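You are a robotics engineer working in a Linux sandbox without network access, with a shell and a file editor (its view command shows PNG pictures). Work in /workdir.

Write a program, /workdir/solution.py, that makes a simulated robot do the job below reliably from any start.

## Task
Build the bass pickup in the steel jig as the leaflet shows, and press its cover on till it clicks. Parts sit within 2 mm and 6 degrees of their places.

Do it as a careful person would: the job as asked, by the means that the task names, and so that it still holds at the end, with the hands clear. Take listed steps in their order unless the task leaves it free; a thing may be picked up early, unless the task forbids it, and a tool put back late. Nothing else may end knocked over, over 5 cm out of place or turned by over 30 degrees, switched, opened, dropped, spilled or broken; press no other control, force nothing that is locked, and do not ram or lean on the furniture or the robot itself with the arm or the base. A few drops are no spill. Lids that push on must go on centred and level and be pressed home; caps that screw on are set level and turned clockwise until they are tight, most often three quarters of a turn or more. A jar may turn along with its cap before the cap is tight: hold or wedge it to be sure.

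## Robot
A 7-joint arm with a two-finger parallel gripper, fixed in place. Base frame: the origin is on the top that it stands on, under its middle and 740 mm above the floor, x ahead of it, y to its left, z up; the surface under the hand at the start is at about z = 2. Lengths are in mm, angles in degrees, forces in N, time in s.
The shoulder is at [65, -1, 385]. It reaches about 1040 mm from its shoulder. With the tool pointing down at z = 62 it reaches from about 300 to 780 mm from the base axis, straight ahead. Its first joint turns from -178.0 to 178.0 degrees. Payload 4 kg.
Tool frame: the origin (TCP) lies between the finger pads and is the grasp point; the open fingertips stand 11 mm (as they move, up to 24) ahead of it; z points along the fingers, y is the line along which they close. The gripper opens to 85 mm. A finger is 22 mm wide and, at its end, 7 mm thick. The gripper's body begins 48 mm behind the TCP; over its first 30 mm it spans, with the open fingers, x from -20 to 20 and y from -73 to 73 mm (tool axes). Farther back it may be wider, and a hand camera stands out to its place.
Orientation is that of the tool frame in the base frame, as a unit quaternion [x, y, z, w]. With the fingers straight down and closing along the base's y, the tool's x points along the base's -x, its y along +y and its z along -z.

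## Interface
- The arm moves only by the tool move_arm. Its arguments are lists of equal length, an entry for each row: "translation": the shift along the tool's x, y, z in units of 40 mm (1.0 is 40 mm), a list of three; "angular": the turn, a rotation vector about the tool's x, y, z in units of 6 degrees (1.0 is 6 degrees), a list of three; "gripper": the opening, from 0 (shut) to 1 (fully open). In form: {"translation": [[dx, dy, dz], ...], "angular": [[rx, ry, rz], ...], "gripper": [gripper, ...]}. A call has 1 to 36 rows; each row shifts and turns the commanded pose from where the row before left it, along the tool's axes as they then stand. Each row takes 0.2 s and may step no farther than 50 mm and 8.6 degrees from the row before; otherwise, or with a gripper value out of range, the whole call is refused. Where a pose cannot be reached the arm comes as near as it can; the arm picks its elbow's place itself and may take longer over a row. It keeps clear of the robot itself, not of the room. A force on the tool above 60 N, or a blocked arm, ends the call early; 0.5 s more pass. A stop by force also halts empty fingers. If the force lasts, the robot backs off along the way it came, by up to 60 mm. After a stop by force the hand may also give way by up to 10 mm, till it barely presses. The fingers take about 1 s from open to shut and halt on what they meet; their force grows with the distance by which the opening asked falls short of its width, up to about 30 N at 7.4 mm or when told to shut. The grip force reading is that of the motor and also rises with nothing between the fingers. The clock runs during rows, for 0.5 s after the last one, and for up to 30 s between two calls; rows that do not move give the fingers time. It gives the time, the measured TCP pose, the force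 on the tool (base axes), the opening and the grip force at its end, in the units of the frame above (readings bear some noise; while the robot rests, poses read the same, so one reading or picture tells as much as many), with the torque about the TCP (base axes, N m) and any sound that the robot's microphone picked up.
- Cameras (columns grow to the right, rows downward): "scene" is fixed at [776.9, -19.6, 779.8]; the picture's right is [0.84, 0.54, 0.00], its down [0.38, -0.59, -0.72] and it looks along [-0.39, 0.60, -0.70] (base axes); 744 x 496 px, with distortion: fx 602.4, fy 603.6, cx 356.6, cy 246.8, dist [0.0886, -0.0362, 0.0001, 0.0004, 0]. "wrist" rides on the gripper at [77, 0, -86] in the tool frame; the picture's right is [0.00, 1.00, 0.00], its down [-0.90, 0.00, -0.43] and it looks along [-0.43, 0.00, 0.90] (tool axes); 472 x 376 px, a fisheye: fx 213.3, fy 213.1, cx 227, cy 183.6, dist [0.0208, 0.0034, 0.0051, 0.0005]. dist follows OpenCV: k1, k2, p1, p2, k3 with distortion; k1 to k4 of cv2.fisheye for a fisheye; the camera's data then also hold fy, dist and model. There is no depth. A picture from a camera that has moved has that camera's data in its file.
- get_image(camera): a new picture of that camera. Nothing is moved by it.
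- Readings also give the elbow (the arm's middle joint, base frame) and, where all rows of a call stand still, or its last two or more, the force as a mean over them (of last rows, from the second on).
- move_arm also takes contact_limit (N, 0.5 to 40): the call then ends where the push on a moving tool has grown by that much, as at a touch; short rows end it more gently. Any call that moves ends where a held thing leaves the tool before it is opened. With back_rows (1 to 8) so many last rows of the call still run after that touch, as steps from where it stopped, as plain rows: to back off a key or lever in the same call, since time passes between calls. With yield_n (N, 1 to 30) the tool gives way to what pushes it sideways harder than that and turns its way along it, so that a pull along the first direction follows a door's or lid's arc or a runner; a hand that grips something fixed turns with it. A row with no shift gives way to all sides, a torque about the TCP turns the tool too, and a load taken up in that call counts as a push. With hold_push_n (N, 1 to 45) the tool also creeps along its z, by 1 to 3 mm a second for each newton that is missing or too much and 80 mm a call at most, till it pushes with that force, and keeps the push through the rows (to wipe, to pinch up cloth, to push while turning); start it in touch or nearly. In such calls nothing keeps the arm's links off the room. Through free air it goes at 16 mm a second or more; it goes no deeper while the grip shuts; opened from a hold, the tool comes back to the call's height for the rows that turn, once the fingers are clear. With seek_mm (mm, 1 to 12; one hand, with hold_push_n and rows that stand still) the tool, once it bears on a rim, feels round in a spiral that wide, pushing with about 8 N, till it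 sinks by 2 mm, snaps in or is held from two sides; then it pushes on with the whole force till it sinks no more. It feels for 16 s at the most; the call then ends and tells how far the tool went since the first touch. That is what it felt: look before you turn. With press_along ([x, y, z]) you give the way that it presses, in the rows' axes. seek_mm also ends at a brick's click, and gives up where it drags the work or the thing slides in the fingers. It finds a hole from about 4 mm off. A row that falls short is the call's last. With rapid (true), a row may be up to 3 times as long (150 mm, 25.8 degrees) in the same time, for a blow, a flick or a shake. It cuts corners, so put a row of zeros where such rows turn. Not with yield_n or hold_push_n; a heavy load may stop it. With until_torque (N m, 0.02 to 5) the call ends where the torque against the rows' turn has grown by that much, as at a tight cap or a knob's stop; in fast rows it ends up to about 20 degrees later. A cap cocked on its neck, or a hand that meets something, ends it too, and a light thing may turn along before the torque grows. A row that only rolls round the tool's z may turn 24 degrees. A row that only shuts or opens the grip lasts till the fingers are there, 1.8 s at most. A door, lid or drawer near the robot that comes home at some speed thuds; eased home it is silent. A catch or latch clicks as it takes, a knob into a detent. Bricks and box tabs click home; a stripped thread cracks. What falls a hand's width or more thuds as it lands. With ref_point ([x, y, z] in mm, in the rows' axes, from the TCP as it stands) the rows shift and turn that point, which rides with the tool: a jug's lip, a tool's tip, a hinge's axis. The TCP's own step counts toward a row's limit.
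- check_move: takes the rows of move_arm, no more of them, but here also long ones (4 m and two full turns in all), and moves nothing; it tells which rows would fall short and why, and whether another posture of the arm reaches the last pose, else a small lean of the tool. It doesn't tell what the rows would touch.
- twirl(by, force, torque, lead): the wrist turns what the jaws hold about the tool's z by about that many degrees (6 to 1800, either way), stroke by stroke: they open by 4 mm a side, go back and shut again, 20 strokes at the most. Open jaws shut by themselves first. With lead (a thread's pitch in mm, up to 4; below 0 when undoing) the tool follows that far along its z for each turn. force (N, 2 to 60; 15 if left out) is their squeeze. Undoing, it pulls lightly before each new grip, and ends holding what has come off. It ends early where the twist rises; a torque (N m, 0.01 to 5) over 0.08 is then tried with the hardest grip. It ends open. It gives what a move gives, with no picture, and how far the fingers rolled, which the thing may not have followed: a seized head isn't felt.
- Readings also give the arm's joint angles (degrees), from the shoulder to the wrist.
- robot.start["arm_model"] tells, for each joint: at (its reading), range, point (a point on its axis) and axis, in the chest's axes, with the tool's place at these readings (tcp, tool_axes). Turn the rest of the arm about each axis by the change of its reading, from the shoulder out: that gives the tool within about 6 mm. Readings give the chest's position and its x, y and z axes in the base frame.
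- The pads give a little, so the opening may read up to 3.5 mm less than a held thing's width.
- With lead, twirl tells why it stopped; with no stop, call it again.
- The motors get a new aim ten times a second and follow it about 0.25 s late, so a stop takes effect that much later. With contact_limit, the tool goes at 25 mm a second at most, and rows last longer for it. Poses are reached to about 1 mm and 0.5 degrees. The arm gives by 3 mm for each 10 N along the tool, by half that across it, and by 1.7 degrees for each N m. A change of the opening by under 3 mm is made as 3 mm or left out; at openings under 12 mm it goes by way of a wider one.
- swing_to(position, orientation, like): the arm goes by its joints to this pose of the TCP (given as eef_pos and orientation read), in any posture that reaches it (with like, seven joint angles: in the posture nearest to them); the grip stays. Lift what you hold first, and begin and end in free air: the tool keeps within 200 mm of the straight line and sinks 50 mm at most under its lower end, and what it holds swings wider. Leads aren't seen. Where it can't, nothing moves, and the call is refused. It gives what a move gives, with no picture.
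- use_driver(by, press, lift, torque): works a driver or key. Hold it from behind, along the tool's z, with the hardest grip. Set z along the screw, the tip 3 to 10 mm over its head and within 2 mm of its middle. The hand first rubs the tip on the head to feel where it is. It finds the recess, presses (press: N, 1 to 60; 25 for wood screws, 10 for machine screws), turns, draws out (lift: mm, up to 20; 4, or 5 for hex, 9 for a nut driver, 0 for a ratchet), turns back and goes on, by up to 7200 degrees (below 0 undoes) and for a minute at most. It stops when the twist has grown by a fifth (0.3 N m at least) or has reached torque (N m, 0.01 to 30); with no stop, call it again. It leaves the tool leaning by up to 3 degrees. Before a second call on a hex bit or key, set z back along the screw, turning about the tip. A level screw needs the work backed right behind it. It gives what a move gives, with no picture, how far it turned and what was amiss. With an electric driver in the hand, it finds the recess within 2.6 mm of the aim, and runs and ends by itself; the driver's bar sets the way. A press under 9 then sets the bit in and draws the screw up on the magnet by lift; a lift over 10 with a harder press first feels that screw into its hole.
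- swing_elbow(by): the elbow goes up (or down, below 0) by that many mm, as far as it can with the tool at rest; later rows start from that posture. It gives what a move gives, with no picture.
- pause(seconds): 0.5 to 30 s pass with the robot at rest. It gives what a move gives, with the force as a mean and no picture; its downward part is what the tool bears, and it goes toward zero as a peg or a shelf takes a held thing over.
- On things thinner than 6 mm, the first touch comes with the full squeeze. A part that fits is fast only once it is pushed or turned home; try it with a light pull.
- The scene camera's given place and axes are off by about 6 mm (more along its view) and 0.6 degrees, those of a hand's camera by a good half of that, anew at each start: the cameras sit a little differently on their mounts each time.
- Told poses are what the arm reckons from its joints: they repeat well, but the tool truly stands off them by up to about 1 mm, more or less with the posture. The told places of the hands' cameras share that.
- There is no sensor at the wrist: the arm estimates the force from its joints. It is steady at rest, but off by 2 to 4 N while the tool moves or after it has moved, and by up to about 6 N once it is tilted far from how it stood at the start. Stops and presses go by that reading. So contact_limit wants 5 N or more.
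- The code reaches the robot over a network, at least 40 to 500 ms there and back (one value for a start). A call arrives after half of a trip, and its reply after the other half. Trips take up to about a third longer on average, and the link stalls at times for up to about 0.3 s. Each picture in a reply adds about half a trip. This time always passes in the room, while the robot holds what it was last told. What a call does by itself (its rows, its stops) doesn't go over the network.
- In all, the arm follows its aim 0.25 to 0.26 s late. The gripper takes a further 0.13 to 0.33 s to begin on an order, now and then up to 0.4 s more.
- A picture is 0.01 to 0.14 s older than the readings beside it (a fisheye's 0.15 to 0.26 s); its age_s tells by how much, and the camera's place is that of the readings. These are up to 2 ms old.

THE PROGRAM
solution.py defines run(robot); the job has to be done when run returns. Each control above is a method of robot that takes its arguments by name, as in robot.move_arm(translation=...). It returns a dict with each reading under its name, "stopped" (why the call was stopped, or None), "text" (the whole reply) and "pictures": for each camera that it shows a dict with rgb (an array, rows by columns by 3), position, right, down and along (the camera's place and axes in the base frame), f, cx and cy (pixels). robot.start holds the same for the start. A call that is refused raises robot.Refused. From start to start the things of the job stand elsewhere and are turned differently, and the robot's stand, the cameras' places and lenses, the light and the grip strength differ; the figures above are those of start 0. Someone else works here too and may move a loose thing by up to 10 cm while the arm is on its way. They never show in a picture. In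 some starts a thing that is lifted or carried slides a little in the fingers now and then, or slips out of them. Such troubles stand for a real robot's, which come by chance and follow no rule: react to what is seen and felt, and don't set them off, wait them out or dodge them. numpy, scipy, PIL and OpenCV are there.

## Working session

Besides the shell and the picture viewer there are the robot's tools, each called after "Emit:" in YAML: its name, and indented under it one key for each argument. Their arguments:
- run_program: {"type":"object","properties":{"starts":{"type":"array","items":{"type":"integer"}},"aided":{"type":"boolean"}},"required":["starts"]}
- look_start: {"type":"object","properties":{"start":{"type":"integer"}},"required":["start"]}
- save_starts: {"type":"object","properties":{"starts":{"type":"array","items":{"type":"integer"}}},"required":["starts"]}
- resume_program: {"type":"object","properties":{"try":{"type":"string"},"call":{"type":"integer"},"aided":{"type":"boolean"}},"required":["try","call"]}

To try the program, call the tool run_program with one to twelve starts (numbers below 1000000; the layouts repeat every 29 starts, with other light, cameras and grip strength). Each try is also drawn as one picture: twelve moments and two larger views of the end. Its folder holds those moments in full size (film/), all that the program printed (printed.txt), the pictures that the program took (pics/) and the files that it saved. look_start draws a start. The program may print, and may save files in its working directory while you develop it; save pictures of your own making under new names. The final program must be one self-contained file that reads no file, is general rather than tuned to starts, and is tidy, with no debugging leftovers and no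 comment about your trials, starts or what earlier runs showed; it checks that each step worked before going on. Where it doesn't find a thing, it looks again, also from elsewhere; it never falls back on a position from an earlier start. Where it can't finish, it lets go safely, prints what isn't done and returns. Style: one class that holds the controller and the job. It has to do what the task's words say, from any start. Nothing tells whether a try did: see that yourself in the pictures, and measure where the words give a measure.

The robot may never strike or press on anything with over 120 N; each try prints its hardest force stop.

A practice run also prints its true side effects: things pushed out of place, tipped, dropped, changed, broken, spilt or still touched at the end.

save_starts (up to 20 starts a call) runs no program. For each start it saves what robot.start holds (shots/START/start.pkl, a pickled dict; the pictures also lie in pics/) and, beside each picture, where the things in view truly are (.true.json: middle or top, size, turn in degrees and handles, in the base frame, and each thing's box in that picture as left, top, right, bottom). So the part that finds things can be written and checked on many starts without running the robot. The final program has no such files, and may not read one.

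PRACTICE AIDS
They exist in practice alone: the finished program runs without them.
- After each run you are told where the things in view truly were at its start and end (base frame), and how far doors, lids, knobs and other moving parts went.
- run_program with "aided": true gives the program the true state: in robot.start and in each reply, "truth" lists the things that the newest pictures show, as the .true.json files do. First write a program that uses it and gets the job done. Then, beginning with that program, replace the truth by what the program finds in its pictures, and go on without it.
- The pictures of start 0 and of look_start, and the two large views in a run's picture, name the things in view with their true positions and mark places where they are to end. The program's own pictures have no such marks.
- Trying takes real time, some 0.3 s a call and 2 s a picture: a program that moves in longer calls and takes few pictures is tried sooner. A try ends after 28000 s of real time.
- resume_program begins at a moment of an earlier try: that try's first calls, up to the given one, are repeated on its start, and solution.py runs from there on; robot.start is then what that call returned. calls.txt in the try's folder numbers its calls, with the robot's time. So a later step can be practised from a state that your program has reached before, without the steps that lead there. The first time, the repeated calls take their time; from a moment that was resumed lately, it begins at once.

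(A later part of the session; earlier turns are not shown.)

```bash
cd /workdir && cat src/c_vision.py src/d_fit.py
```

```text
# ---------------------------------------------------------------- pictures

def project(lens, points):
    """Pixels of points that are given in a camera's frame."""
    x, y, z = np.moveaxis(points, -1, 0)
    k = lens["dist"]
    if lens["model"] == "fisheye":
        radius = np.hypot(x, y) + 1e-9
        angle = np.arctan2(radius, z)
        square = angle * angle
        scale = angle * (1 + square * (k[0] + square * (k[1] + square * (k[2] + square * k[3])))) / radius
    else:
        depth = np.maximum(z, 1e-3)
        square = np.minimum((x * x + y * y) / depth ** 2, 1.5)
        scale = (1 + square * (k[0] + square * (k[1] + square * k[4]))) / depth
    return np.stack([lens["cx"] + lens["f"] * scale * x, lens["cy"] + lens["fy"] * scale * y], axis=-1)


def in_picture(lens, pixels, border=5):
    height, width = lens["rgb"].shape[:2]
    inside = np.all((pixels > border) & (pixels < np.array([width, height]) - 1 - border), axis=-1)
    if lens["model"] == "fisheye":
        inside &= np.hypot(pixels[..., 0] - lens["cx"], pixels[..., 1] - lens["cy"]) < 1.1 * lens["f"]
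    return inside


def sample(image, pixels, method=cv2.INTER_LINEAR):
    """The image's values at a two-dimensional array of pixels."""
    return cv2.remap(image, pixels.astype(np.float32), None, method, borderMode=cv2.BORDER_REPLICATE)


def hidden(points, eye, pose, blocks, margin):
    """Which points have one of a body's boxes, grown by the margin, between them and the eye."""
    back = inverse(pose)
    start = carry(back, eye)
    ray = carry(back, points) - start
    ray = np.where(np.abs(ray) < 1e-9, 1e-9, ray)
    covered = np.zeros(ray.shape[:-1], bool)
    for low, high in blocks:
        a, b = (low - margin - start) / ray, (high + margin - start) / ray
        enter, leave = np.minimum(a, b).max(axis=-1), np.maximum(a, b).min(axis=-1)
        covered |= (enter < leave) & (enter < 1) & (leave > 0)
    return covered


def edge_offsets(view, points, tangents, reach):
    """Seeks an edge across each point (camera frame) of a contour, up to `reach` pixels away.

    Gives the offsets in pixels, how a shift of each point changes its offset, and the edges' strength (0 to 1).
    """
    pixels = project(view.lens, points)
    along = unit(project(view.lens, points + 0.1 * tangents) - pixels)
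    across = along[:, ::-1] * [1, -1]
    normals = unit(np.cross(points, tangents))
    slope = normals * np.sum((project(view.lens, points + 0.1 * normals) - pixels) * across, axis=1)[:, None] / 0.1
    steps = np.arange(-np.ceil(reach) - 1.5, np.ceil(reach) + 1.6, 0.5)
    line = pixels[:, None] + steps[None, :, None] * across[:, None]
    profile = sum(sample(view.image, line + k * along[:, None], cv2.INTER_CUBIC) for k in (-0.8, 0, 0.8)) / 3
    change = np.linalg.norm(profile[:, 3:] - profile[:, :-3], axis=2)
    places = steps[3:] - 0.75
    peaks = (change[:, 1:-1] >= change[:, 2:]) & (change[:, 1:-1] > change[:, :-2])
    merit = peaks * change[:, 1:-1] * np.exp(-(places[1:-1] / reach) ** 2)
    rows, best = np.arange(len(points)), merit.argmax(axis=1) + 1
    before, peak, after = (change[rows, best + k] for k in (-1, 0, 1))
    offsets = places[best] + np.clip(0.25 * (before - after) / np.minimum(before - 2 * peak + after, -1e-6), -0.5, 0.5)
    brightness = profile[rows, best + 1].mean(axis=1)
    strength = np.clip((peak - 1.5 - 0.025 * brightness) / (2 + 0.18 * brightness), 0, 1) * peaks[rows, best - 1]
    return offsets, slope, strength


def robust_step(rows, offsets, weights, scale, stiffness, drift):
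    """The step that best explains the offsets, with outliers faded out and a spring against the drift so far."""
    step = np.zeros(rows.shape[1])
    for width in (3 * scale, 1.5 * scale, scale, scale):
        trust = weights / (1 + ((offsets - rows @ step) / width) ** 2) ** 1.5
        normal = rows.T @ (rows * trust[:, None]) + np.diag(stiffness)
        step = np.linalg.solve(normal, rows.T @ (trust * offsets) - stiffness * drift)
    return step


def chroma(rgb):
    """Blue against red, and green against both, as logarithms: they hardly change with shade."""
    red, green, blue = np.moveaxis(np.log(rgb + 6.0), -1, 0)
    return np.stack([blue - red, green - (red + blue) / 2], axis=-1)


def make_view(picture, reading):
    """A wrist picture with the tool's pose and the opening at which it was taken."""
    axes = Rotation.from_matrix(np.array([picture["right"], picture["down"], picture["along"]]).T).as_matrix()
    light = 85 * (picture["rgb"].astype(np.float32) / 130) ** 1.5
    return SimpleNamespace(lens=picture, image=light, opening=reading["grip_width"], mount=MOUNT, held=[], margin=2.0,
                           tool=frame(axes @ MOUNT[:3, :3].T, reading["eef_pos"]))


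def edge_terms(view, to_camera, points, tangents, weights, reach):
    """For a contour in a body's frame: how the body's steps change the edge offsets, the offsets, the weights."""
    offsets, slope, strength = edge_offsets(view, carry(to_camera, points), tangents @ to_camera[:3, :3].T, reach)
    slope = slope @ to_camera[:3, :3]
    return np.c_[slope, np.radians(np.cross(points, slope))], offsets, weights * strength


def calibrate(views):
    """Where the wrist camera truly sits on the hand, by the edges of the fingers in its pictures."""
    outlines, stiffness = [finger_contour(view.opening) for view in views], 0.3 / np.array([3, 3, 8, 0.3, 0.3, 0.3]) ** 2

    def refine(mount, reaches):
        for reach in reaches:
            terms = [edge_terms(view, inverse(mount), *outline, reach) for view, outline in zip(views, outlines)]
            rows, offsets, weights = (np.concatenate(term) for term in zip(*terms))
            turning = rows[:, 3:] - np.radians(np.cross(mount[:3, 3], rows[:, :3]))
            rows = -np.c_[rows[:, :3] @ mount[:3, :3], turning @ mount[:3, :3]]
            step = robust_step(rows, offsets, weights, reach / 3, stiffness, untwist(inverse(MOUNT) @ mount))
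            mount = mount @ twist(step)
        return np.sum(weights * np.exp(-((offsets - rows @ step) / 0.6) ** 2)), mount

    tries = [refine(MOUNT @ shift(*offset), (4, 2.5, 1.5)) for offset in grid(range(-6, 7, 3), range(-6, 7, 3), range(-12, 13, 6))]
    return refine(max(tries, key=lambda found: found[0])[1], (1.5, 1.5))[1]


FAR = (5, 3, 2, 1.5, 1.5)   # how many pixels away edges are sought, round by round, from a rough pose


def in_sight(view, points, blockers=()):
    """Which points (base frame) lie in the view with neither the hand nor a blocker (pose, boxes) before them."""
    camera = view.tool @ view.mount
    seen = in_picture(view.lens, project(view.lens, carry(inverse(camera), points)))
    seen[seen] = ~hidden(points[seen], camera[:3, 3], view.tool, finger_blocks(view.opening), view.margin)
    for pose, blocks in blockers:
        seen[seen] = ~hidden(points[seen], camera[:3, 3], pose, blocks, 1.0)
    return seen


def body_terms(members, pose, view, reach, blockers):
    """The edge terms in one view of a rigid group of parts (kind, pose in the group), and its contour's weights."""
    to_camera = inverse(view.tool @ view.mount) @ pose
    pieces = []
    for index, (kind, seat) in enumerate(members):
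        points, tangents, weights = contour(kind, inverse(to_camera @ seat)[:3, 3], view.lens["f"])
        above = [(pose @ other_seat, SHAPES[other].blocks) for other, other_seat in members[index + 1:]]
        seen = in_sight(view, carry(pose @ seat, points), [*blockers, *above])
        pieces.append((carry(seat, points[seen]), tangents[seen] @ seat[:3, :3].T, weights[seen]))
    points, tangents, weights = (np.concatenate(piece) for piece in zip(*pieces))
    return (*edge_terms(view, to_camera, points, tangents, weights, reach), weights) if len(points) > 5 else None


def fit(members, pose, views, spread, reaches=(4, 2.5, 1.5, 1.5), blockers=()):
    """Moves a group of parts till its edges lie on those in the views; `spread` tells how unsure its six freedoms are.

    Gives the pose and the share of its visible edges that the pictures bear out.
    """
    first, score = pose, 0.0
    for reach in reaches:
        terms = [term for view in views if (term := body_terms(members, pose, view, reach, blockers))]
        if not terms:
            return first, 0.0
        rows, offsets, weights, expected = (np.concatenate(term) for term in zip(*terms))
        step = robust_step(rows, offsets, weights, reach / 3, 0.5 / np.square(spread), untwist(inverse(first) @ pose))
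        pose = pose @ twist(step)
        score = np.sum(weights * np.exp(-((offsets - rows @ step) / 0.8) ** 2)) / (np.sum(expected) + 3)
    return pose, score


def locate(members, first, views, spread, scatter, good, blockers=()):
    """Improves a fit (pose, score) that is not good from poses scattered about it; far ones have to be clearly better."""
    def worth(found):
        return found[1] - 0.01 * np.sum((untwist(inverse(first[0]) @ found[0]) / scatter) ** 2)

    best, chance = first, np.random.default_rng(0)
    for share in (1, 1, 0.5):
        if best[1] < good:
            starts = [best[0] @ twist(step) for step in chance.normal(size=(30, 6)) * scatter * share]
            rough, _ = max((fit(members, start, views, scatter, (5, 3, 2), blockers) for start in starts), key=worth)
            other = fit(members, rough, views, spread, (2, 1.5, 1.5), blockers)
            best = other if worth(other) > worth(best) + 0.02 else best
    return best


def alone(kind):
    return [(kind, np.eye(4))]
```

```bash
cd /workdir && cat src/e_find.py src/f_plan.py
```

```text
# ---------------------------------------------------------------- finding things

def ramp(values, low, high):
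    return np.clip((values - low) / (high - low), 0, 1).astype(np.float32)


def chart(origin, half_x, half_y, cell):
    """A level raster about a pose; its arrays run along x first, then along y."""
    xs, ys = np.arange(-half_x, half_x + 1, cell), np.arange(-half_y, half_y + 1, cell)
    corner = origin @ shift(xs[0], ys[0])
    points = carry(origin, grid(xs, ys, [0])).reshape(len(xs), len(ys), 3) * [1, 1, 0]
    return SimpleNamespace(corner=corner, cell=cell, points=points)


def cells(area, points):
    index = np.rint(carry(inverse(area.corner), points)[..., :2] / area.cell).astype(int)
    return tuple(np.clip(index[..., axis], 0, area.points.shape[axis] - 1) for axis in (0, 1))


def best_places(area, evidence, half, count, step=6):
    """The poses of the rectangles that are fullest of the evidence and clearest of it around, with their scores."""
    gap, rim = 1.5 * area.cell, 5 * area.cell
    span = np.arange(-(reach := int((np.hypot(*half[:2]) + rim) / area.cell) + 1), reach + 1) * area.cell
    offsets = grid(span, span, [0]).reshape(len(span), len(span), 3)
    best, angles = np.full(evidence.shape, -1.0), np.zeros(evidence.shape)
    for angle in range(0, 180, step):
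        beyond = (np.abs(carry(turn("z", -angle), offsets))[..., :2] - half[:2]).max(axis=-1)
        inside, around = beyond < 0, (beyond > gap) & (beyond < rim)
        score = cv2.filter2D(evidence, -1, (inside / inside.sum() - around / around.sum()).astype(np.float32))
        angles[score > best], best = angle, np.maximum(best, score)
    places = []
    for _ in range(count):
        i, j = np.unravel_index(best.argmax(), best.shape)
        places.append((area.corner @ shift(i * area.cell, j * area.cell) @ turn("z", angles[i, j]), best[i, j]))
        best[np.linalg.norm(area.points - area.points[i, j], axis=-1) < 1.6 * half[1]] = -1
    return places


def find_board(pictures):
    """The blue board's pose from pictures of any camera, or None if they show too little of it."""
    area = chart(np.eye(4), 1000, 1000, 8)
    blue, shown = np.zeros((2, *area.points.shape[:2]), bool)
    for picture in pictures:
        camera = frame(np.array([picture["right"], picture["down"], picture["along"]]).T, picture["position"])
        pixels = project(picture, carry(inverse(camera), area.points + BOARD_MIDDLE_Z * UP))
        colour = sample(cv2.GaussianBlur(picture["rgb"].astype(np.float32), (0, 0), 1.5), pixels)
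        tint, seen = chroma(colour), in_picture(picture, pixels)
        blue |= seen & (tint[..., 0] > 0.16) & (np.abs(tint[..., 1]) < 0.2) & (colour[..., 2] > 60)
        shown |= seen
    (pose, score), = best_places(area, np.where(shown, blue, 0.3).astype(np.float32), SHAPES["board"].half, 1, step=3)
    if pose[:2, 0] @ pose[:2, 3] < 0:
        pose = pose @ turn("z", 180)
    return pose @ shift(z=BOARD_MIDDLE_Z) if score > 0.4 else None


def colours(view):
    """How far each pixel is grey, dark, brass, board or mat, and wood; the board in the picture sets the white."""
    rgb = cv2.GaussianBlur(view.lens["rgb"].astype(np.float32), (0, 0), 0.6)
    tint, light = chroma(rgb), rgb.mean(axis=2)
    board = (tint[..., 0] > 0.16) & (np.abs(tint[..., 1]) < 0.17) & (light > 50)
    if board.sum() > 500:
        tint, light = tint - np.median(tint[board], axis=0) + [0.45, 0.02], light * 125 / np.median(light[board])
    blue, green = tint[..., 0], tint[..., 1]
    warm = ramp(-blue, 0.3, 0.5)
    ground = ramp(blue / 0.45 + green / 0.55, 0.35, 0.75) * (1 - warm)
    grey = 1 - ground - warm
    brass = np.maximum(ramp(green - 0.25 * blue, 0.25, 0.45) * warm, ramp(rgb[..., 1], 225, 245) * 0.7)
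    wood = ramp(-blue, 0.25, 0.35) * ramp(blue, -1.0, -0.85) * ramp(-np.abs(green + 0.05), -0.17, -0.1) * ramp(light, 50, 65)
    dark = (1 - ground) * ramp(-light, -125, -95)
    return dict(grey=grey, dark=dark, light=grey * ramp(light, 95, 135), brass=brass, ground=ground, wood=wood,
                copper=ramp(-blue, 0.55, 0.85) * ramp(-green, -0.25, -0.15),
                steel=(1 - ramp(np.hypot(blue, green), 0.18, 0.34)) * ramp(light, 55, 105))


def overhead(views, area, height, names, blockers=()):
    """Colours as the views show them on a level at that height: stacks of maps, not a number where unseen."""
    points, stacks = area.points + np.multiply.outer(height, UP), {}
    for view in views:
        pixels = project(view.lens, carry(inverse(view.tool @ view.mount), points))
        seen = in_sight(view, points, [*view.held, *blockers])
        for name in names:
            stacks.setdefault(name, []).append(np.where(seen, sample(view.colours[name], pixels), np.nan))
    return {name: np.array(stack) for name, stack in stacks.items()}


def mean_map(stack):
    return (np.nansum(stack, axis=0) / (np.isfinite(stack).sum(axis=0) + 0.05)).astype(np.float32)


def ground_height(board, points):
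    """The height of the board's top where it lies, and of the mat under it elsewhere."""
    half = SHAPES["board"].half
    on_board = np.all(np.abs(carry(inverse(board), points)[..., :2]) < half[:2], axis=-1)
    return board[2, 3] + np.where(on_board, half[2], -half[2])


def footprint(area, look, pose, margin):
    """The cells that lie under a part."""
    level = turn("z", -heading(pose[:, 0]))
    half = np.abs(level[:3, :3] @ pose[:3, :3]) @ SHAPES[look].half
    return np.all(np.abs(carry(level, area.points - pose[:3, 3])[..., :2]) < half[:2] + margin, axis=-1)


def telltale(colour, half, height, spread, sure):
    """How a part is told: by a patch of colour at a height over the floor (None: it varies), by how far
    its six freedoms may stray from a first guess, and by the share of its edges that a close view shows."""
    return SimpleNamespace(colour=colour, half=np.array(half), height=height, spread=np.array(spread), sure=sure)


LOOKS = {
    "jig": telltale("grey", (75, 40), None, (3, 3, 3, 8, 8, 5), 0.4),
    "plate": telltale("brass", (55, 26), None, (6, 6, 6, 12, 12, 8), 0.6),
    "cover": telltale("light", (45, 24), None, (6, 6, 6, 12, 12, 8), 0.6),
    "magnet": telltale("dark", (38, 16), None, (6, 6, 6, 4, 6, 8), 0.6),
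    "coil": telltale("dark", (41, 10.4), None, (6, 6, 6, 12, 12, 8), 0.5),
    "lying coil": telltale("copper", (40, 5.3), 20, (4, 0.3, 4, 1, 8, 2), 0.5),
    "pole": telltale("steel", (4.2, 4.2), 20, (3, 3, 0.7, 3, 3, 0.01), 0.35),
    "lying pole": telltale("steel", (10, 3.4), 6.5, (3, 3, 0.5, 0.01, 0.5, 12), 0.35),
}
PLAIN, DOUBTFUL = 0.52, 0.3   # merits above which a find is trusted, and below which it is a last resort


def fit_loose(look, place, area, floor, views):
    """The best fit of a part near a place on the plan, whatever it rests on: its pose and score."""
    half, spread, flat = SHAPES[look].half, LOOKS[look].spread, moved(place, -place[2, 3] * UP)
    grounds = np.unique(floor[cells(area, carry(flat, grid((-6, 0, 6), (-6, 0, 6), [0])))].round())
    top = floor[cells(area, carry(flat, grid(np.linspace(-1, 1, 9), (-1, 0, 1), [0]) * half))].max()
    if "pole" in look:
        stances = [shift(z=ground + half[2]) for ground in grounds]
    elif look == "lying coil":
        stances = [shift(z=ground + half[1]) @ turn("x", 90) for ground in grounds]
    else:
        stances = [shift(z=top + half[2] + rise) for rise in (-8, 0, 8)]
        stances += [shift(z=top + half[2] + rise) @ turn(axis, angle) for rise in (-3, 5) for axis in "xy" for angle in (-14, 14)]
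        if look == "coil":
            stances += [shift(0, aside, top + 3) @ turn("x", angle) for aside in (-4, 4) for angle in (-40, -25, 25, 40)]
    rough = [fit(alone(look), flat @ stance, views, spread, (3, 2) if "pole" in look else (6, 4, 2.5)) for stance in stances]
    rough.sort(key=lambda found: -found[1] * ("lying" in look or tilt(found[0]) < 50))
    best = max((fit(alone(look), pose, views, spread, (2, 1.5, 1.5)) for pose, _ in rough[:3]), key=lambda found: found[1])
    return best if LOOKS[look].height else locate(alone(look), best, views, spread, (14, 5, 5, 12, 12, 10), 0.7)


def pole_colour(look, pose, views, colour):
    """How evenly the views show a colour on the upper face of a pole piece."""
    face = carry(pose, grid((-2, 0, 2), (-2, 0, 2), [10]) if look == "pole" else grid(range(-7, 8, 2), (-1, 1), [1.7]))
    shares = [sample(view.colours[colour], project(view.lens, carry(inverse(view.tool @ view.mount), face))[None]).mean()
              for view in views if in_sight(view, face, view.held).all()]
    return np.mean(shares or [0])


def candidates(kind, count, views, area, floor, taken, guesses=()):
    """Parts of a kind, fitted at the guessed places and where its colour shows on free cells, each with a merit."""
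    found = []
    for look, sign in [(look, sign) for look, sign in LOOKS.items() if look.endswith(kind)]:
        maps = overhead(views, area, floor + sign.height if sign.height else floor.max() + 9, (sign.colour, "ground"))
        evidence = np.where(taken, -0.3, 0.7 * mean_map(maps[sign.colour]) - 0.3 * mean_map(maps["ground"]))
        places = best_places(area, evidence.astype(np.float32), sign.half, count)
        for place, match in places + [(guess, 0.6) for guess in guesses]:
            if match > 0.3:
                pose, score = fit_loose(look, place, area, floor, views)
                match *= pole_colour(look, pose, views, "steel") ** 2 if kind == "pole" else 1
                found.append(SimpleNamespace(kind=kind, look=look, pose=pose, score=score, merit=match * score))
    return found


def choose(found, count, least, area, taken, ghosts):
    """The best of the candidates that overlap nothing taken, whose cells are then taken too.

    A candidate counts less for each ghost near it: a place where a part was sought in vain.
    """
    for part in found:
        reach = 1.5 * SHAPES[part.look].half.max()
        part.merit *= 0.7 ** sum(np.linalg.norm(ghost - part.pose[:3, 3]) < reach for ghost in ghosts)
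    chosen = []
    for part in sorted(found, key=lambda part: -part.merit):
        overlap = np.mean([*taken[footprint(area, part.look, part.pose, -2)], 0])
        if len(chosen) < count and part.merit > least and overlap < 0.3:
            taken |= footprint(area, part.look, part.pose, 3)
            chosen.append(part)
    return chosen


def find_parts(views, board, area, wanted, jig, ghosts):
    """The loose parts that the views show beside a known jig: the plain ones first, and no more than are wanted."""
    floor, parts = ground_height(board, area.points), []
    taken = np.zeros(floor.shape, bool) if jig is None else footprint(area, "jig", jig, 3)
    for least, kind in itertools.product((PLAIN, 0.1), ("jig", "plate", "cover", "magnet", "coil", "pole")):
        count = wanted[kind] - sum(part.kind == kind for part in parts)
        found = candidates(kind, 2 * count + 3, views, area, floor, taken) if count else []
        for part in found:
            on_board = inverse(board) @ part.pose
            part.merit *= 1 - 0.65 * ramp(np.max(np.abs(on_board[:3, 3]) - SHAPES["board"].half), 35, 90)
            if part.look == "lying coil" and on_board[:2, 2] @ (on_board[:2, 3] * [1, 4]) < 0:
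                part.pose = part.pose @ turn("x", 180)   # one that toppled off the board turns its top outward
        parts += choose(found, count, least, area, taken, ghosts)
    return parts
# ---------------------------------------------------------------- room and paths

def skin(blocks, spacing):
    """Points on the faces of boxes."""
    points = []
    for low, high in np.array(blocks, float):
        lattice = grid(*(np.linspace(a, b, int((b - a) / spacing) + 2) for a, b in zip(low, high)))
        points.append(lattice[np.any((lattice == low) | (lattice == high), axis=1)])
    return np.vstack(points)


SKINS = {look: skin(body.blocks, 1.5) for look, body in SHAPES.items() if look != "board"}
ROUGH_SKINS = {look: skin(body.blocks, 7.0) for look, body in SHAPES.items() if look != "board"}
HAND_BODY = np.vstack(
    [skin([((-20, -73, -78), (20, 73, -48)), ((55, -14, -112), (97, 14, -75)), ((-57, -17, -112), (-30, 17, -78))], 15)]
    + [carry(turn("z", np.arange(0, 360, 24)), [[45 if back < 200 else 62, 0, -back]])[:, 0] for back in range(92, 360, 28)])


def hand_points(*openings):
    """Points on the hand and wrist (tool frame), with the fingers at each of these openings."""
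    fingers = []
    for opening in openings:
        gap, tip = opening / 2, fingertip(opening)
        fingers += [grid(np.linspace(-11, 11, 7), gap + np.array([0, 3.5, 7]), [tip]),
                    grid((-11, 11), (gap, gap + 7), tip - np.arange(4, 37, 5)),
                    grid((-8, 0, 8), [gap + 11], [tip - 6]), grid((-8, 8), [gap + 14.5], tip - np.arange(10, 30, 6))]
        fingers += [grid((-16, 0, 16), [y], [z]) for y, z in np.linspace((gap + 18, tip - 28), (62 + gap / 4, -42), 5)]
    fingers = np.vstack(fingers)
    return np.vstack([fingers, fingers * [1, -1, 1], HAND_BODY])


def clearance(area, heights, poses, points):
    """How high above a height map the lowest of the points stands, for each pose that carries them."""
    placed = carry(poses, points)
    return (placed[..., 2] - heights[cells(area, placed)]).min(axis=-1)


def hull(mask, seed):
    """The convex hull of the patch of a mask that the seed overlaps most."""
    solid = cv2.morphologyEx(mask.astype(np.uint8), cv2.MORPH_OPEN, np.ones((3, 3)))
    _, labels = cv2.connectedComponents(cv2.morphologyEx(solid, cv2.MORPH_CLOSE, np.ones((5, 5))))
    patch = labels == np.bincount(labels[seed & (labels > 0)], minlength=1).argmax()
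    outline = cv2.convexHull(cv2.findNonZero(patch.astype(np.uint8)))
    return cv2.fillConvexPoly(np.zeros(mask.shape, np.uint8), outline, 1) > 0


def suspected_heights(views, board, area, bodies):
    """How high whatever may stand that is neither bare table nor a known body: low on the mat, tall beside it.

    The mat's rim counts as uneven, so that nothing is set down near the table's edge.
    """
    ground = ground_height(board, area.points)
    maps = overhead(views, area, ground + 2, ("ground", "wood"), [(pose, SHAPES[look].blocks) for look, pose in bodies])
    soft, wood = (np.nan_to_num(maps[colour]).max(axis=0) > 0.7 for colour in ("ground", "wood"))
    on_board = ground > board[2, 3]
    mat, table = hull(soft, on_board), hull(soft | wood, on_board)
    inner, middle = (cv2.erode(mat.astype(np.uint8), np.ones((size, size))) > 0 for size in (7, 35))
    known = cv2.dilate(body_heights(area, bodies), np.ones((3, 3))) > 0
    fixtures = inner & ~soft & ~known & np.isfinite(maps["ground"]).any(axis=0)
    clutter = cv2.morphologyEx((table & ~mat & ~soft & ~wood).astype(np.uint8), cv2.MORPH_OPEN, np.ones((9, 9)))
    away = area.cell * cv2.distanceTransform((~mat).astype(np.uint8), cv2.DIST_L2, 3)
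    tall = cv2.dilate(clutter, np.ones((9, 9))) * ~mat * np.clip(1.4 * (away - 60), 110, 280)
    return ground + np.maximum(8 * cv2.dilate(fixtures.astype(np.uint8), np.ones((2, 2))) + 1.5 * ~(middle | on_board), tall)


def body_heights(area, bodies):
    heights = np.full(area.points.shape[:2], -50, np.float32)
    for look, pose in bodies:
        points = carry(pose, SKINS[look])
        np.maximum.at(heights, cells(area, points), points[:, 2])
    return cv2.dilate(heights, cv2.getStructuringElement(cv2.MORPH_CROSS, (3, 3)))


def lean_and_bearing(pose):
    """Splits a tool's orientation into a lean from straight down (a rotation vector) and the camera's bearing."""
    axis = np.cross(-UP, pose[:3, 2])
    lean = unit(axis) * np.degrees(np.arctan2(np.linalg.norm(axis), -pose[2, 2]))
    return lean, heading(Rotation.from_rotvec(-lean, degrees=True).apply(pose[:3, 0]))


def line(start, end, step, angle=7.5, roll=None):
    """Tool poses in even steps to the end. Given the wrist's present roll, it never winds through its stop."""
    (lean0, bearing0), (lean1, bearing1) = lean_and_bearing(start), lean_and_bearing(end)
    swing = wrap(bearing1 - bearing0)
    if roll is not None:
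        out0, out1 = heading(start[:, 3]), heading(end[:, 3])
        swing = wrap(out1 - out0) + wrap(bearing1 - out1) - roll - wrap(bearing0 - out0 - roll)
    turning = np.hypot(swing, np.linalg.norm(lean1 - lean0))
    count = int(max(np.linalg.norm(end[:3, 3] - start[:3, 3]) / step, turning / angle)) + 1
    share = np.arange(1, count + 1)[:, None] / count
    leans = Rotation.from_rotvec(lean0 + share * (lean1 - lean0), degrees=True).as_matrix()
    return frame(leans, start[:3, 3] + share * (end[:3, 3] - start[:3, 3])) @ hand_down(bearing0 + share[:, 0] * swing)


# ---------------------------------------------------------------- grasps

GRIPS = {   # how far down its side the fingertips best take a part, the least that will do, and the room under them
    "magnet": (5.0, 2.5, 1.2), "plate": (6.5, 3.5, 0.8), "coil": (5.5, 3.0, 1.2), "lying coil": (8.0, 5.0, 1.2),
    "pole": (8.0, 4.5, 1.2), "lying pole": (8.5, 6.5, 1.2), "cover": (10.0, 3.0, 1.2),
}


def face_up(pose):
    return pose if pose[2, 2] >= 0 else pose @ turn("x", 180)


def grip_frames(part):
    """The boxes of a part on which the fingers may close along y from above: pose, half size and cost."""
    pose, half = face_up(part.pose), SHAPES[part.look].half
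    if part.look == "pole":
        return [(pose @ turn("z", angle), half, 0) for angle in range(0, 180, 15)]
    if part.look == "lying coil":
        return [(face_up(part.pose @ turn("x", 90)), half[[0, 2, 1]], 0)]
    if part.look in ("magnet", "coil", "lying pole"):
        return [(pose, half, 0), (pose @ turn("z", 90), half[[1, 0, 2]], 60)]
    if part.look == "plate":
        pegs, slant = np.array([1.5, np.hypot(PEG_X, ROW_Y) + 1.5, 4.6]), np.degrees(np.arctan2(PEG_X, ROW_Y))
        return [(pose, half, 0)] + [(pose @ shift(z=5.9) @ turn("z", angle), pegs, 20) for angle in (slant, -slant)]
    return [(pose, half, 0)]


def grasp_choices(look, base, half):
    """Tool poses that close on a box along its y, and their costs. A lying pole's sides are taken aslant, to stand it up."""
    deeper, leans, rolls = (0, 5) if look == "coil" else [0], range(-30, 51, 5), (0, -4, 4, -8, 8, -12, 12)
    alongs = [x for x in (0, -6, 6, -12, 12, -20, 20, -28, 28) if x == 0 or abs(x) < half[0] - 11]
    narrow = half[0] < 5
    aslant = look == "lying pole" and not narrow
    if narrow:
        rolls, alongs = [0], (0, -6, 6)
    elif aslant:
        leans, rolls, alongs = [-45, -40, -35, -30, 45, 50, 55, 60], (0, -8, 8), range(-9, 10)
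    side, lean, roll, along, depth = grid((0, 180), leans, rolls, alongs, np.add(deeper, GRIPS[look][0])).T
    contact = np.c_[-7 * np.clip(lean / 25, -1, 1), 0 * lean, np.full(len(lean), fingertip(2 * half[1]))]
    under = (11 - np.abs(contact[:, 0])) * np.abs(np.sin(np.radians(lean)))
    places = base @ frame(place=np.c_[along, 0 * along, half[2] - depth + under])
    hands = turn("z", side) @ turn("x", 180) @ turn("y", lean) @ frame(place=-contact)
    costs = 2 * np.abs(roll) + 0.2 * roll ** 2
    if not aslant:
        costs += np.where(lean < 0, 0.3, 0.15) * np.abs(lean) + 0.004 * lean ** 2 + (2 if narrow else 0.4) * np.abs(along)
    if narrow:
        costs[np.abs(contact[:, 0] - along * np.cos(np.radians(side))) > 7.1] = np.inf
    return places @ turn("x", roll) @ hands, costs


def approach(tools):
    """The steepest way up along which fingers slide off what stands between them."""
    return unit(UP - tools[..., :3, 1] * tools[..., 2:3, 1])


def bite(tools, base, half):
    """How far down its sides both fingertips reach on a part: at their deepest, and with regard to their width."""
    edges = carry(inverse(base) @ tools, grid(range(-11, 12, 2), (-half[1], half[1]), [fingertip(2 * half[1])]))
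    edges = edges.reshape(len(tools), -1, 2, 3)
    depths, beside = np.maximum(half[2] - edges[..., 2], 0), np.abs(edges[..., 0]) < half[0]
    deepest, mean = depths.max(axis=1), np.sum(depths * beside, axis=1) / np.maximum(beside.sum(axis=1), 1)
    return deepest.min(axis=1), np.sqrt(deepest * mean).min(axis=1)


def held_length(holds):
    """How much of a lying pole's axis lies between the pads, for each of its poses in the tool's frame."""
    axis = carry(holds, grid(np.arange(-9.25, 9.5, 0.5), [0], [0]))
    return 0.5 * np.sum((np.abs(axis[..., 0]) < 11) & (axis[..., 2] < fingertip(9.5)), axis=-1)
```

```bash
cd /workdir && cat src/j_job.py
```

```text
# ---------------------------------------------------------------- the job

def step(seats, base, entry, slide):
    """A leaflet step: the seats in the jig's frame, the part they lie on, how high over its seat
    a part first meets the others, and how far it may slide home by itself."""
    return SimpleNamespace(seats=np.array(seats), base=base, entry=entry, slide=slide)


STEPS = {
    "magnet": step([shift(z=9)], "jig", 6, 2.5),
    "plate": step([shift(z=13.25)], "jig", 8, 1.5),
    "coil": step([shift(0, y, 21) for y in (-ROW_Y, ROW_Y)], "plate", 13, 7),
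    "pole": step([shift(x, y, 22) for x, y in BORES], "coil", 15.5, 11),
    "cover": step([shift(z=22.5)], "plate", 17, 1.5),
}
TOUCH = 7.0
LOOSE_HEIGHT = 22.0
LET_GO = 5.5
PRESS_OPENING = 74.0
FELT_HOME, FELT_EMPTY = 1.8, -3.8
TOO_HEAVY = 7.0
MOST_ROUNDS, MOST_SETBACKS = 60, 12


class PickupBuilder:
    """Moves the arm, keeps a picture of the work, and builds the pickup part by part.

    Whatever goes otherwise than planned raises InterruptedError, upon which the work is surveyed anew.
    """

    def __init__(self, robot):
        self.robot, self.reading, self.opening = robot, robot.start, FULL_OPENING
        model = robot.start["arm_model"]
        joints = np.array([*model["point"], model["tcp"]])
        self.shoulder = np.r_[joints[0, :2], joints[1, 2]] + robot.start["chest position"]
        self.links = np.linalg.norm(np.diff(joints[[1, 3, 5, 7]], axis=0), axis=1)
        self.aim = self.tool
        self.mount = self.board = self.area = self.suspects = self.jig = self.held = None
        self.loose, self.built, self.missed, self.ghosts, self.touches = [], alone("jig"), [], [], []
        self.sounds, self.zigzag = "", -1

    # ------------------------------------------------------------ the arm

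    @property
    def tool(self):
        return frame(Rotation.from_quat(self.reading["orientation"]).as_matrix(), self.reading["eef_pos"])

    def wrist(self, tools):
        return tools[..., :3, 3] - self.links[2] * tools[..., :3, 2] - self.shoulder

    def strain(self, tools):
        """How awkward tool poses are for the arm with its elbow up; infinite where it can't take them."""
        wrist, (upper, fore, _) = self.wrist(tools), self.links
        stretch = np.linalg.norm(wrist, axis=-1)
        elbow = np.arccos(np.clip((stretch ** 2 - upper ** 2 - fore ** 2) / (2 * upper * fore), -1, 1))
        pitch = np.arccos(wrist[:, 2] / stretch) - np.arctan2(fore * np.sin(elbow), upper + fore * np.cos(elbow)) + elbow
        hand = inverse(turn("z", heading(wrist)) @ turn("y", np.degrees(pitch))) @ tools
        swivel, bend = np.abs(heading(hand[:, :, 2])), np.degrees(np.arccos(np.clip(hand[:, 2, 2], -1, 1)))
        roll = np.abs(heading(hand[:, 2] * [1, -1, 1, 1]))
        facing = np.abs(wrap(heading(tools[:, :, 0]) - heading(tools[:, :, 3])))
        cost = (0.03 * roll + 0.3 * np.maximum(roll - 90, 0) + 0.5 * np.maximum(stretch - 700, 0)
                + np.maximum(28 - bend, 0) + 0.3 * np.maximum(swivel - 80, 0))
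        fine = (stretch > 270) & (stretch < 719) & (bend > 12) & (bend < 110) & (swivel < 130) & (roll < 150) & (facing < 150)
        return np.where(fine, cost, np.inf)

    def within_reach(self, tools):
        """The poses, drawn in toward the arm as far as they are out of its reach."""
        wrist = self.wrist(tools)
        excess = np.linalg.norm(wrist, axis=-1, keepdims=True) - 721
        return moved(tools, -unit(wrist * [1, 1, 0]) * np.maximum(excess, 0))

    def move(self, poses, opening=None, **options):
        """Runs a row to each pose, with one opening or one for each. False if a touch ended it.

        The arm lands a little off the pose it was told, each time otherwise, so the rows start from
        that commanded pose, which the readings correct only by a share.
        """
        openings = np.broadcast_to(np.minimum(self.opening if opening is None else opening, FULL_OPENING), len(poses))
        self.opening = openings[-1]
        for first in range(0, len(poses), 36):
            stops = np.array([self.aim, *poses[first:first + 36]])
            rows = np.array([untwist(inverse(a) @ b) for a, b in zip(stops, stops[1:])])
            self.reading = self.robot.move_arm(
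                translation=(rows[:, :3] / 40).tolist(), angular=(rows[:, 3:] / 6).tolist(),
                gripper=(openings[first:first + 36] / FULL_OPENING).tolist(), **options)
            self.sounds += self.reading.get("heard", "")
            miss, stopped = untwist(inverse(stops[-1]) @ self.tool), self.reading["stopped"]
            dbg('  move', len(rows), stops[-1][:3, 3], miss, np.int32(self.reading['joint angles']), self.reading['clock'], self.reading['grip_width'], self.reading['wrist_force'], self.reading.get('heard',''), (stopped or '')[:60], [l for l in self.reading['text'].split('\n') if l.split(':')[0] not in self.reading and not l.startswith('joints allow')] or '')
            if "out of reach" in self.reading["text"]:
                stopped = "a pose was out of reach"
            if not stopped:
                free = np.linalg.norm(self.reading["wrist_force"]) < 7
                self.aim = stops[-1] @ twist(0.3 * free * miss)
            elif "as was asked" in stopped:
                way = unit(stops[-1, :3, 3] - stops[(len(stops) - 1) // 2, :3, 3])
                self.aim = moved(stops[-1], way * (way @ (self.tool - stops[-1])[:3, 3]))
                return False
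            else:
                self.aim = self.tool
                if self.held or "left the tool" not in stopped:
                    raise InterruptedError(stopped)
                return self.glide(poses[-1], 8)
        return True

    def glide(self, target, step=15.0, **options):
        return self.move(line(self.aim, target, step, angle=min(2 * step, 6)), **options)

    def creep(self, near, target, force=TOUCH, **options):
        """Goes to the nearer pose, then slowly on to the target. False if a touch of that force ended it."""
        return self.move([*line(self.aim, near, 5, angle=4), *line(near, target, 1.3)], contact_limit=force, **options)

    def rise(self, height):
        self.glide(self.within_reach(moved(self.aim, height * UP)), height / 4)

    def grip(self, opening):
        self.move([self.aim], opening)
        return self.reading["grip_width"]

    def lift_elbow(self):
        """Turning the hand makes the elbow sink sideways; this raises it again."""
        if abs(self.reading["joint angles"][2]) > 35:
            self.reading = self.robot.swing_elbow(by=250)
            self.aim = self.tool
            dbg('  elbow', np.int32(self.reading['joint angles']), self.reading['clock'], self.reading['stopped'])

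    def probe(self):
        """The points of the hand and its load that must stay clear of things."""
        points = hand_points(self.reading["grip_width"])
        if self.held:
            points = np.vstack([points, carry(self.held.hold, ROUGH_SKINS[self.held.look])])
        return points

    def travel(self, target, opening=None):
        """Up, across and down to a pose, no higher than the hand and its load need to be."""
        start, roll = self.aim, self.reading["joint angles"][6]
        across = line(start, target, 32, roll=roll)
        rise = 0.0
        if self.suspects is not None:
            points = np.vstack([self.probe(), hand_points(opening or self.opening)])
            heights = np.maximum(cv2.dilate(self.heights()[1], np.ones((7, 7))), self.board[2, 3] + LOOSE_HEIGHT)
            rise = np.clip(10 - clearance(self.area, heights, line(start, target, 6, 3, roll), points).min(), 0, 130)
        path = across
        if rise > 2:
            up, over = line(start, moved(start, rise * UP), 25), moved(across, rise * UP)
            path = np.concatenate([up, up[-1:], over, over[-1:], line(over[-1], target, 25)])
        if opening is not None and len(path) < (wait := int(abs(opening - self.reading["grip_width"]) / 15) + 2):
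            path = np.concatenate([path, [target] * (wait - len(path))])
        self.move(self.within_reach(path), opening)
        self.lift_elbow()

    # ------------------------------------------------------------ seeing

    def look(self):
        """A wrist picture, taken once the arm has come to rest."""
        self.reading = self.robot.pause(seconds=0.5)
        view = make_view(self.robot.get_image(camera="wrist")["pictures"]["wrist"], self.reading)
        view.mount = MOUNT if self.mount is None else self.mount
        if self.held:
            view.held = [(view.tool @ self.held.hold, SHAPES[self.held.look].blocks)]
        return view

    def viewpoint(self, camera, bearing):
        """The tool pose that puts the camera at a place, leaning no more than the arm's reach asks."""
        tools = hand_down(bearing) @ turn("y", np.arange(0, 41, 5))
        tools[:, :3, 3] = camera - tools[:, :3, :3] @ MOUNT[:3, 3]
        return self.within_reach(tools[np.argmin(np.maximum(np.linalg.norm(self.wrist(tools), axis=1), 715))])

    def bodies(self, without=None):
        """All that stands on the table as (look, pose)."""
        stack = [] if self.jig is None else [(kind, self.jig @ seat) for kind, seat in self.built]
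        return stack + [(part.look, part.pose) for part in self.loose if part is not without]

    def heights(self, without=None):
        """Two height maps: of what is known to be there, and of that with what is suspected."""
        ground = cv2.dilate(ground_height(self.board, self.area.points), np.ones((2, 2)))
        firm = np.maximum(ground, body_heights(self.area, self.bodies(without)))
        return firm, np.maximum(firm, self.suspects)

    def seek_board(self):
        """Finds the board in the first pictures, or else in new ones with the arm swung aside."""
        self.board = find_board(self.robot.start["pictures"].values())
        for swing in (35, -70, -35, 70):
            if self.board is None:
                self.glide(turn("z", swing) @ self.aim, 30)
                self.board = find_board([self.robot.get_image(camera=name)["pictures"][name] for name in ("scene", "wrist")])
        if self.board is None:
            raise InterruptedError("the board was not found")

    def survey(self):
        """Flies over the board, each time on the other zigzag, and finds the jig and the loose parts."""
        views, self.zigzag = [], -self.zigzag
        for along, across, opening in zip(range(-190, 211, 80), (-65, 65) * 3, (85, 60, 30, 55, 30, 60)):
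            place = carry(self.board, [along, self.zigzag * across, 254])
            self.travel(self.viewpoint(place, heading(self.board[:, 0])), None if self.held else opening)
            views.append(self.look())
        if self.mount is None:
            self.mount = calibrate(views)
        for view in views:
            view.mount, view.colours = self.mount, colours(view)
        self.board, _ = fit(alone("board"), self.board, views, (15, 15, 2, 0.01, 0.01, 3), (16, 12, 8, 5, 3, 2))
        self.area = chart(self.board, 380, 320, 2)
        if self.jig is not None and not self.measure_jig(views):
            self.jig = None
        wanted = {kind: len(self.empty_seats(kind)) - bool(self.held and self.held.kind == kind) for kind in STEPS}
        found = find_parts(views, self.board, self.area, {"jig": self.jig is None, **wanted}, self.jig, self.ghosts)
        found.sort(key=lambda part: (part.merit < DOUBTFUL, part.look != part.kind))
        jigs, self.loose = ([part for part in found if (part.kind == "jig") == wish] for wish in (True, False))
        self.jig = jigs[0].pose if jigs else self.jig
        self.suspects = suspected_heights(views, self.board, self.area, self.bodies())
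        self.loose = [part for part in self.loose
                      if part.merit > PLAIN or self.suspects[cells(self.area, part.pose[:3, 3])] < 60]
        dbg('survey', ' '.join('%s %d,%d,%d t%d %.2f;' % (p.look, *p.pose[:3, 3], tilt(p.pose), p.merit) for p in found))
        if self.jig is None:
            raise InterruptedError("the jig was not found")
        if jigs:
            self.inspect_jig()

    def circle_jig(self, sides):
        """Close views of the jig from these sides, which count from the way to it from the arm's base."""
        views = []
        for bearing in heading(self.jig[:, 3]) + np.array(sides):
            offset = carry(turn("z", bearing), [45, 0, 150 if len(self.built) == 1 and not self.held else 180])
            self.travel(self.viewpoint(self.jig[:3, 3] + offset, bearing), None if self.held else FULL_OPENING)
            views.append(self.look())
        return views

    def inspect_jig(self):
        """Measures a newly found jig closely; what is built in it tells which way round it lies."""
        views = self.circle_jig((-50, 50))
        self.jig, score = max((fit(self.built, self.jig @ turn("z", way), views, (2, 2, 2, 3, 3, 2)) for way in (0, 180)),
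                              key=lambda found: found[1])
        dbg(' inspected', round(score, 2), self.jig[:3, 3], tilt(self.jig))
        if score < LOOKS["jig"].sure:
            self.jig = None
            raise InterruptedError("the jig is not where it was")

    def search_jig(self, kind):
        """Seeks the parts of a kind that have fallen into a seat, onto the jig or against it."""
        views = self.circle_jig((-65, 0, 65))
        self.measure_jig(views)
        found = self.fallen_parts(kind, views)
        for part in found:
            self.loose = [other for other in self.loose if other.merit > PLAIN or other.kind != kind
                          or np.linalg.norm((other.pose - part.pose)[:3, 3]) > SHAPES[part.look].half.max()]
        return found

    def fallen_parts(self, kind, views):
        for view in views:
            view.colours = colours(view)
        area = chart(shift(*self.jig[:2, 3]) @ turn("z", heading(self.jig[:, 0])), 130, 100, 1.5)
        stack = [(look, self.jig @ seat) for look, seat in self.built]
        floor = cv2.morphologyEx(body_heights(area, stack), cv2.MORPH_OPEN, np.ones((7, 7)))
        floor, taken = np.maximum(floor, ground_height(self.board, area.points)), np.zeros(floor.shape, bool)
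        for look, pose in [body for body in stack if body[0] == kind] + [(part.look, part.pose) for part in self.loose if part.merit > PLAIN]:
            taken |= footprint(area, look, pose, 2)
        if kind == "pole":
            bare_steel = footprint(area, "jig", self.jig, 1) & ~footprint(area, "cover", self.jig, -4)
            found = candidates(kind, 8, views, area, floor, taken | bare_steel)
        else:
            found = candidates(kind, 4, views, area, floor, taken, self.jig @ STEPS[kind].seats)
        for seat in self.empty_seats(kind):
            pose, score = fit(alone(kind), self.jig @ seat, views, (1, 1, 1, 1, 1, 1), (3, 2, 1.5))
            share = pole_colour(kind, pose, views, "steel") ** 2 if kind == "pole" else 1
            found.append(SimpleNamespace(kind=kind, look=kind, pose=pose, score=score, merit=0.8 * share * score))
        dbg(' on jig', ' '.join('%s %s t%d s%.2f m%.2f;' % (p.look, (inverse(self.jig) @ p.pose)[:3, 3].round(), tilt(p.pose), p.score, p.merit) for p in sorted(found, key=lambda p: -p.merit)[:5]))
        found = [part for part in found if part.score > LOOKS[part.look].sure]
        return choose(found, len(self.empty_seats(kind)), 0.2, area, taken, self.ghosts)

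    def measure_jig(self, views):
        """Corrects the jig's place by the views. False if they don't show it there."""
        pose, score = fit(self.built, self.jig, views, (1, 1, 0.3, 0.1, 0.1, 1), (3, 2, 1.5, 1.5), views[0].held)
        dbg(' jig', round(score, 2), untwist(inverse(self.jig) @ pose))
        if score > 0.4:
            self.jig = pose
        return score > 0.4

    def measure_hold(self, view, good):
        """Measures how the held part sits in the fingers, which hide too much of a pole piece."""
        held = self.held
        if held.kind != "pole":
            members, middle = [(held.look, frame(held.hold[:3, :3]))], view.tool @ frame(place=held.hold[:3, 3])
            spread = (2, 0.6, 1.5, 3, 4, 2)
            pose, score = locate(members, fit(members, middle, [view], spread, FAR), [view], spread, (4, 1, 4, 6, 10, 3), good)
            dbg(' hold', round(score, 2), untwist(inverse(middle) @ pose))
            if score > 0.4:
                held.hold = inverse(view.tool) @ pose @ members[0][1]
                view.held = [(view.tool @ held.hold, SHAPES[held.look].blocks)]

    def sight(self, part):
        """Measures a loose part anew from close by."""
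        view, sign = self.look(), LOOKS[part.look]
        others = [(pose, SHAPES[look].blocks) for look, pose in self.bodies(part)]
        spread, scatter = (np.minimum(sign.spread, most) for most in ((2, 2, 1, 3, 3, 3), (6, 6, 2, 12, 12, 12)))
        first = fit(alone(part.look), part.pose, [view], spread, FAR, others)
        pose, score = locate(alone(part.look), first, [view], spread, scatter, sign.sure + (0.07 if sign.height else 0.2), others)
        dbg(' sighted', part.look, round(score, 2), untwist(inverse(part.pose) @ pose))
        if part.kind == "pole":
            view.colours = colours(view)
            score *= pole_colour(part.look, pose, [view], "grey") > 0.55
        if score < sign.sure:
            self.ghosts.append(part.pose[:3, 3])
            raise InterruptedError(f"the {part.kind} is not where it was")
        part.pose = pose

    def empty_seats(self, kind):
        """The seats of a kind that are still free, in the jig's frame, each as the part under it truly lies."""
        plan, filled = STEPS[kind], [pose[:3, 3] for other, pose in self.built if other == kind]
        seats = [seat for seat in plan.seats if all(np.linalg.norm(seat[:3, 3] - place) > 5 for place in filled)]
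        bases = [pose for other, pose in self.built if other == plan.base != "jig"]
        for index, seat in enumerate(seats if bases else []):
            under = [min(poses, key=lambda pose: abs(pose[1, 3] - seat[1, 3])) for poses in (bases, STEPS[plan.base].seats)]
            seats[index] = under[0] @ inverse(under[1]) @ seat
        return seats

    # ------------------------------------------------------------ planning

    def placing_costs(self, tools, width, maps, most_drop):
        """For tool poses that hold a part at its goal: how much higher the hand must let go, and the cost."""
        firm, wary = maps
        points = hand_points(width + LET_GO)
        drops = np.maximum(0.8 - clearance(self.area, firm, tools, points), 0)
        intrusion = -clearance(self.area, wary, tools, points) - drops
        costs = self.strain(tools) + 1.5 * drops + np.where(intrusion > 0, 25 + 0.5 * intrusion, 0)
        return drops, np.where(drops <= most_drop, costs, np.inf)

    def plan_seating(self, kind, hold, width, maps):
        """The best way to put a held part in an empty seat: the cost, the seat, and the part's turn in it."""
        turns = turn("z", np.arange(0, 360, 15 if kind == "pole" else 180))
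        seats = np.array(self.empty_seats(kind)[:1 if kind == "pole" else 2])
        tools = (self.jig @ seats[:, None] @ turns @ inverse(hold)).reshape(-1, 4, 4)
        costs = self.placing_costs(tools, width, maps, STEPS[kind].slide)[1]
        costs += 0.2 * np.degrees(np.arccos(np.clip(-tools[:, 2, 2], -1, 1)))
        seat, way = divmod(costs.argmin(), len(turns))
        return costs.min(), seats[seat], turns[way]

    def plan_grasp(self, part, near=None):
        """The grasp that suits both where the part lies and where it goes next, unlike those that missed; or None."""
        (firm, wary), (best_bite, least_bite, margin), choices = self.heights(part), GRIPS[part.look], []
        for base, half, extra in grip_frames(part):
            tools, costs = grasp_choices(part.look, base, half)
            costs = costs + extra + self.strain(tools) + sum(30 * np.exp(-apart(tools, tool) / 15) for tool in self.missed)
            if near is not None:
                costs += 0.15 * apart(tools, near)
            keep = np.argsort(costs)[:min(np.isfinite(costs).sum(), 1500)]
            tools, costs, width = tools[keep], costs[keep], 2 * half[1]
            for slack, narrow in ((13, 0), (6, 8)) if len(keep) else ():
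                opening = min(width + slack, FULL_OPENING)
                points, up = hand_points(width, opening), approach(tools)
                room = [clearance(self.area, heights, tools, points) for heights in (firm, wary)]
                for rise in (np.maximum(margin - free, 0) / up[:, 2] for free in room):
                    raised = moved(tools, up * rise[:, None])
                    holds = inverse(raised) @ (face_up(part.pose) if part.look in STEPS else part.pose)
                    (depth, grip), intrusion = bite(raised, base, half), min(margin, 0) - 0.01 - room[1] - rise
                    total = costs + narrow + 2 * np.maximum(best_bite - depth, 0) + 4 * np.maximum(5 - grip, 0) ** 2
                    total += np.where(intrusion > 0, 25 + 0.5 * intrusion, 0)
                    if part.look == "lying pole" and width < 15:
                        total += self.righting_costs(holds)
                    total[depth < least_bite] = np.inf
                    choices += [SimpleNamespace(tool=raised[i], hold=holds[i], opening=opening, width=width, cost=total[i])
                                for i in np.argsort(total)[:40] if np.isfinite(total[i])]
        choices = sorted(choices, key=lambda grasp: grasp.cost)[:100]
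        for grasp in choices if part.look in STEPS else ():
            grasp.cost += min(self.plan_seating(part.kind, grasp.hold, grasp.width, (firm, wary))[0], 45)
        return min(choices, key=lambda grasp: grasp.cost, default=None)

    @staticmethod
    def righting_costs(holds):
        """How badly each grasp of a lying pole suits standing it up by leaning the hand the other way."""
        down = holds[:, :3, 0] * np.sign(holds[:, 2:3, 0])
        foot = np.sum(holds[:, :3, 3] * down, axis=1) + 10
        drop = np.maximum((down @ hand_points(9.5, 15).T).max(axis=1) + 0.8 - foot, 0)
        length = held_length(holds)
        return np.where((drop < 5) & (length >= 4), 2 * drop + 3 * np.maximum(8 - length, 0), np.inf)

    def plan_parking(self):
        """A tool pose that sets the held part on a free spot within easy reach, the drop, and how the part
        then looks: upright, unless it is a pole held by its ends. None if there is no such spot."""
        held, hold = self.held, self.held.hold
        look = held.look if held.look == "lying pole" and held.width > 15 else held.kind
        stances, half, height = turn("x", np.array([0])), SHAPES[look].half, SHAPES[look].half[2]
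        if held.look == "lying coil":
            stances, height = turn("x", np.array([48, -48])), 12.5
        elif held.look != look:
            stances = turn("y", np.array([90 * np.sign(hold[2, 0])]))
        maps = self.heights()
        spots = carry(self.board, grid(range(-210, 211, 15), range(-165, 166, 15), [0]))
        spots[:, 2] = ground_height(self.board, spots) + height
        radius = np.linalg.norm((spots - self.shoulder)[:, :2], axis=1)
        yaws = turn("z", heading(self.board[:, 0]) + np.arange(0, 360, 30))
        places = (frame(place=spots[(radius > 330) & (radius < 690)])[:, None] @ yaws).reshape(-1, 4, 4)
        patch = grid(*(np.linspace(-h - 22, h + 22, int(h / 2) + 12) for h in half[:2]), [-height])
        bumps = maps[1][cells(self.area, carry(places, patch))] - places[:, 2:3, 3] + height
        beyond = np.max(np.abs(patch[:, :2]) - half[:2], axis=1)
        level = np.abs(bumps[:, beyond < 7]).max(axis=1) < 1
        crowding = np.repeat(np.max((np.abs(bumps[level]) > 1) * (26 - beyond), axis=1), len(stances))
        tools = (places[level, None] @ stances).reshape(-1, 4, 4) @ inverse(hold)
        usable = (tools[:, 2, 2] < -0.45) & np.isfinite(self.strain(tools))
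        if not usable.any():
            return None
        tools = tools[usable]
        drops, costs = self.placing_costs(tools, held.width, maps, 5)
        costs += 0.7 * crowding[usable] + 0.04 * np.linalg.norm(tools[:, :3, 3] - self.tool[:3, 3], axis=1)
        costs += 0.04 * np.abs(wrap(heading(tools[:, :, 0]) - heading(self.tool[:, 0])))
        best = costs.argmin()
        return (tools[best], drops[best], look) if np.isfinite(costs[best]) else None
```

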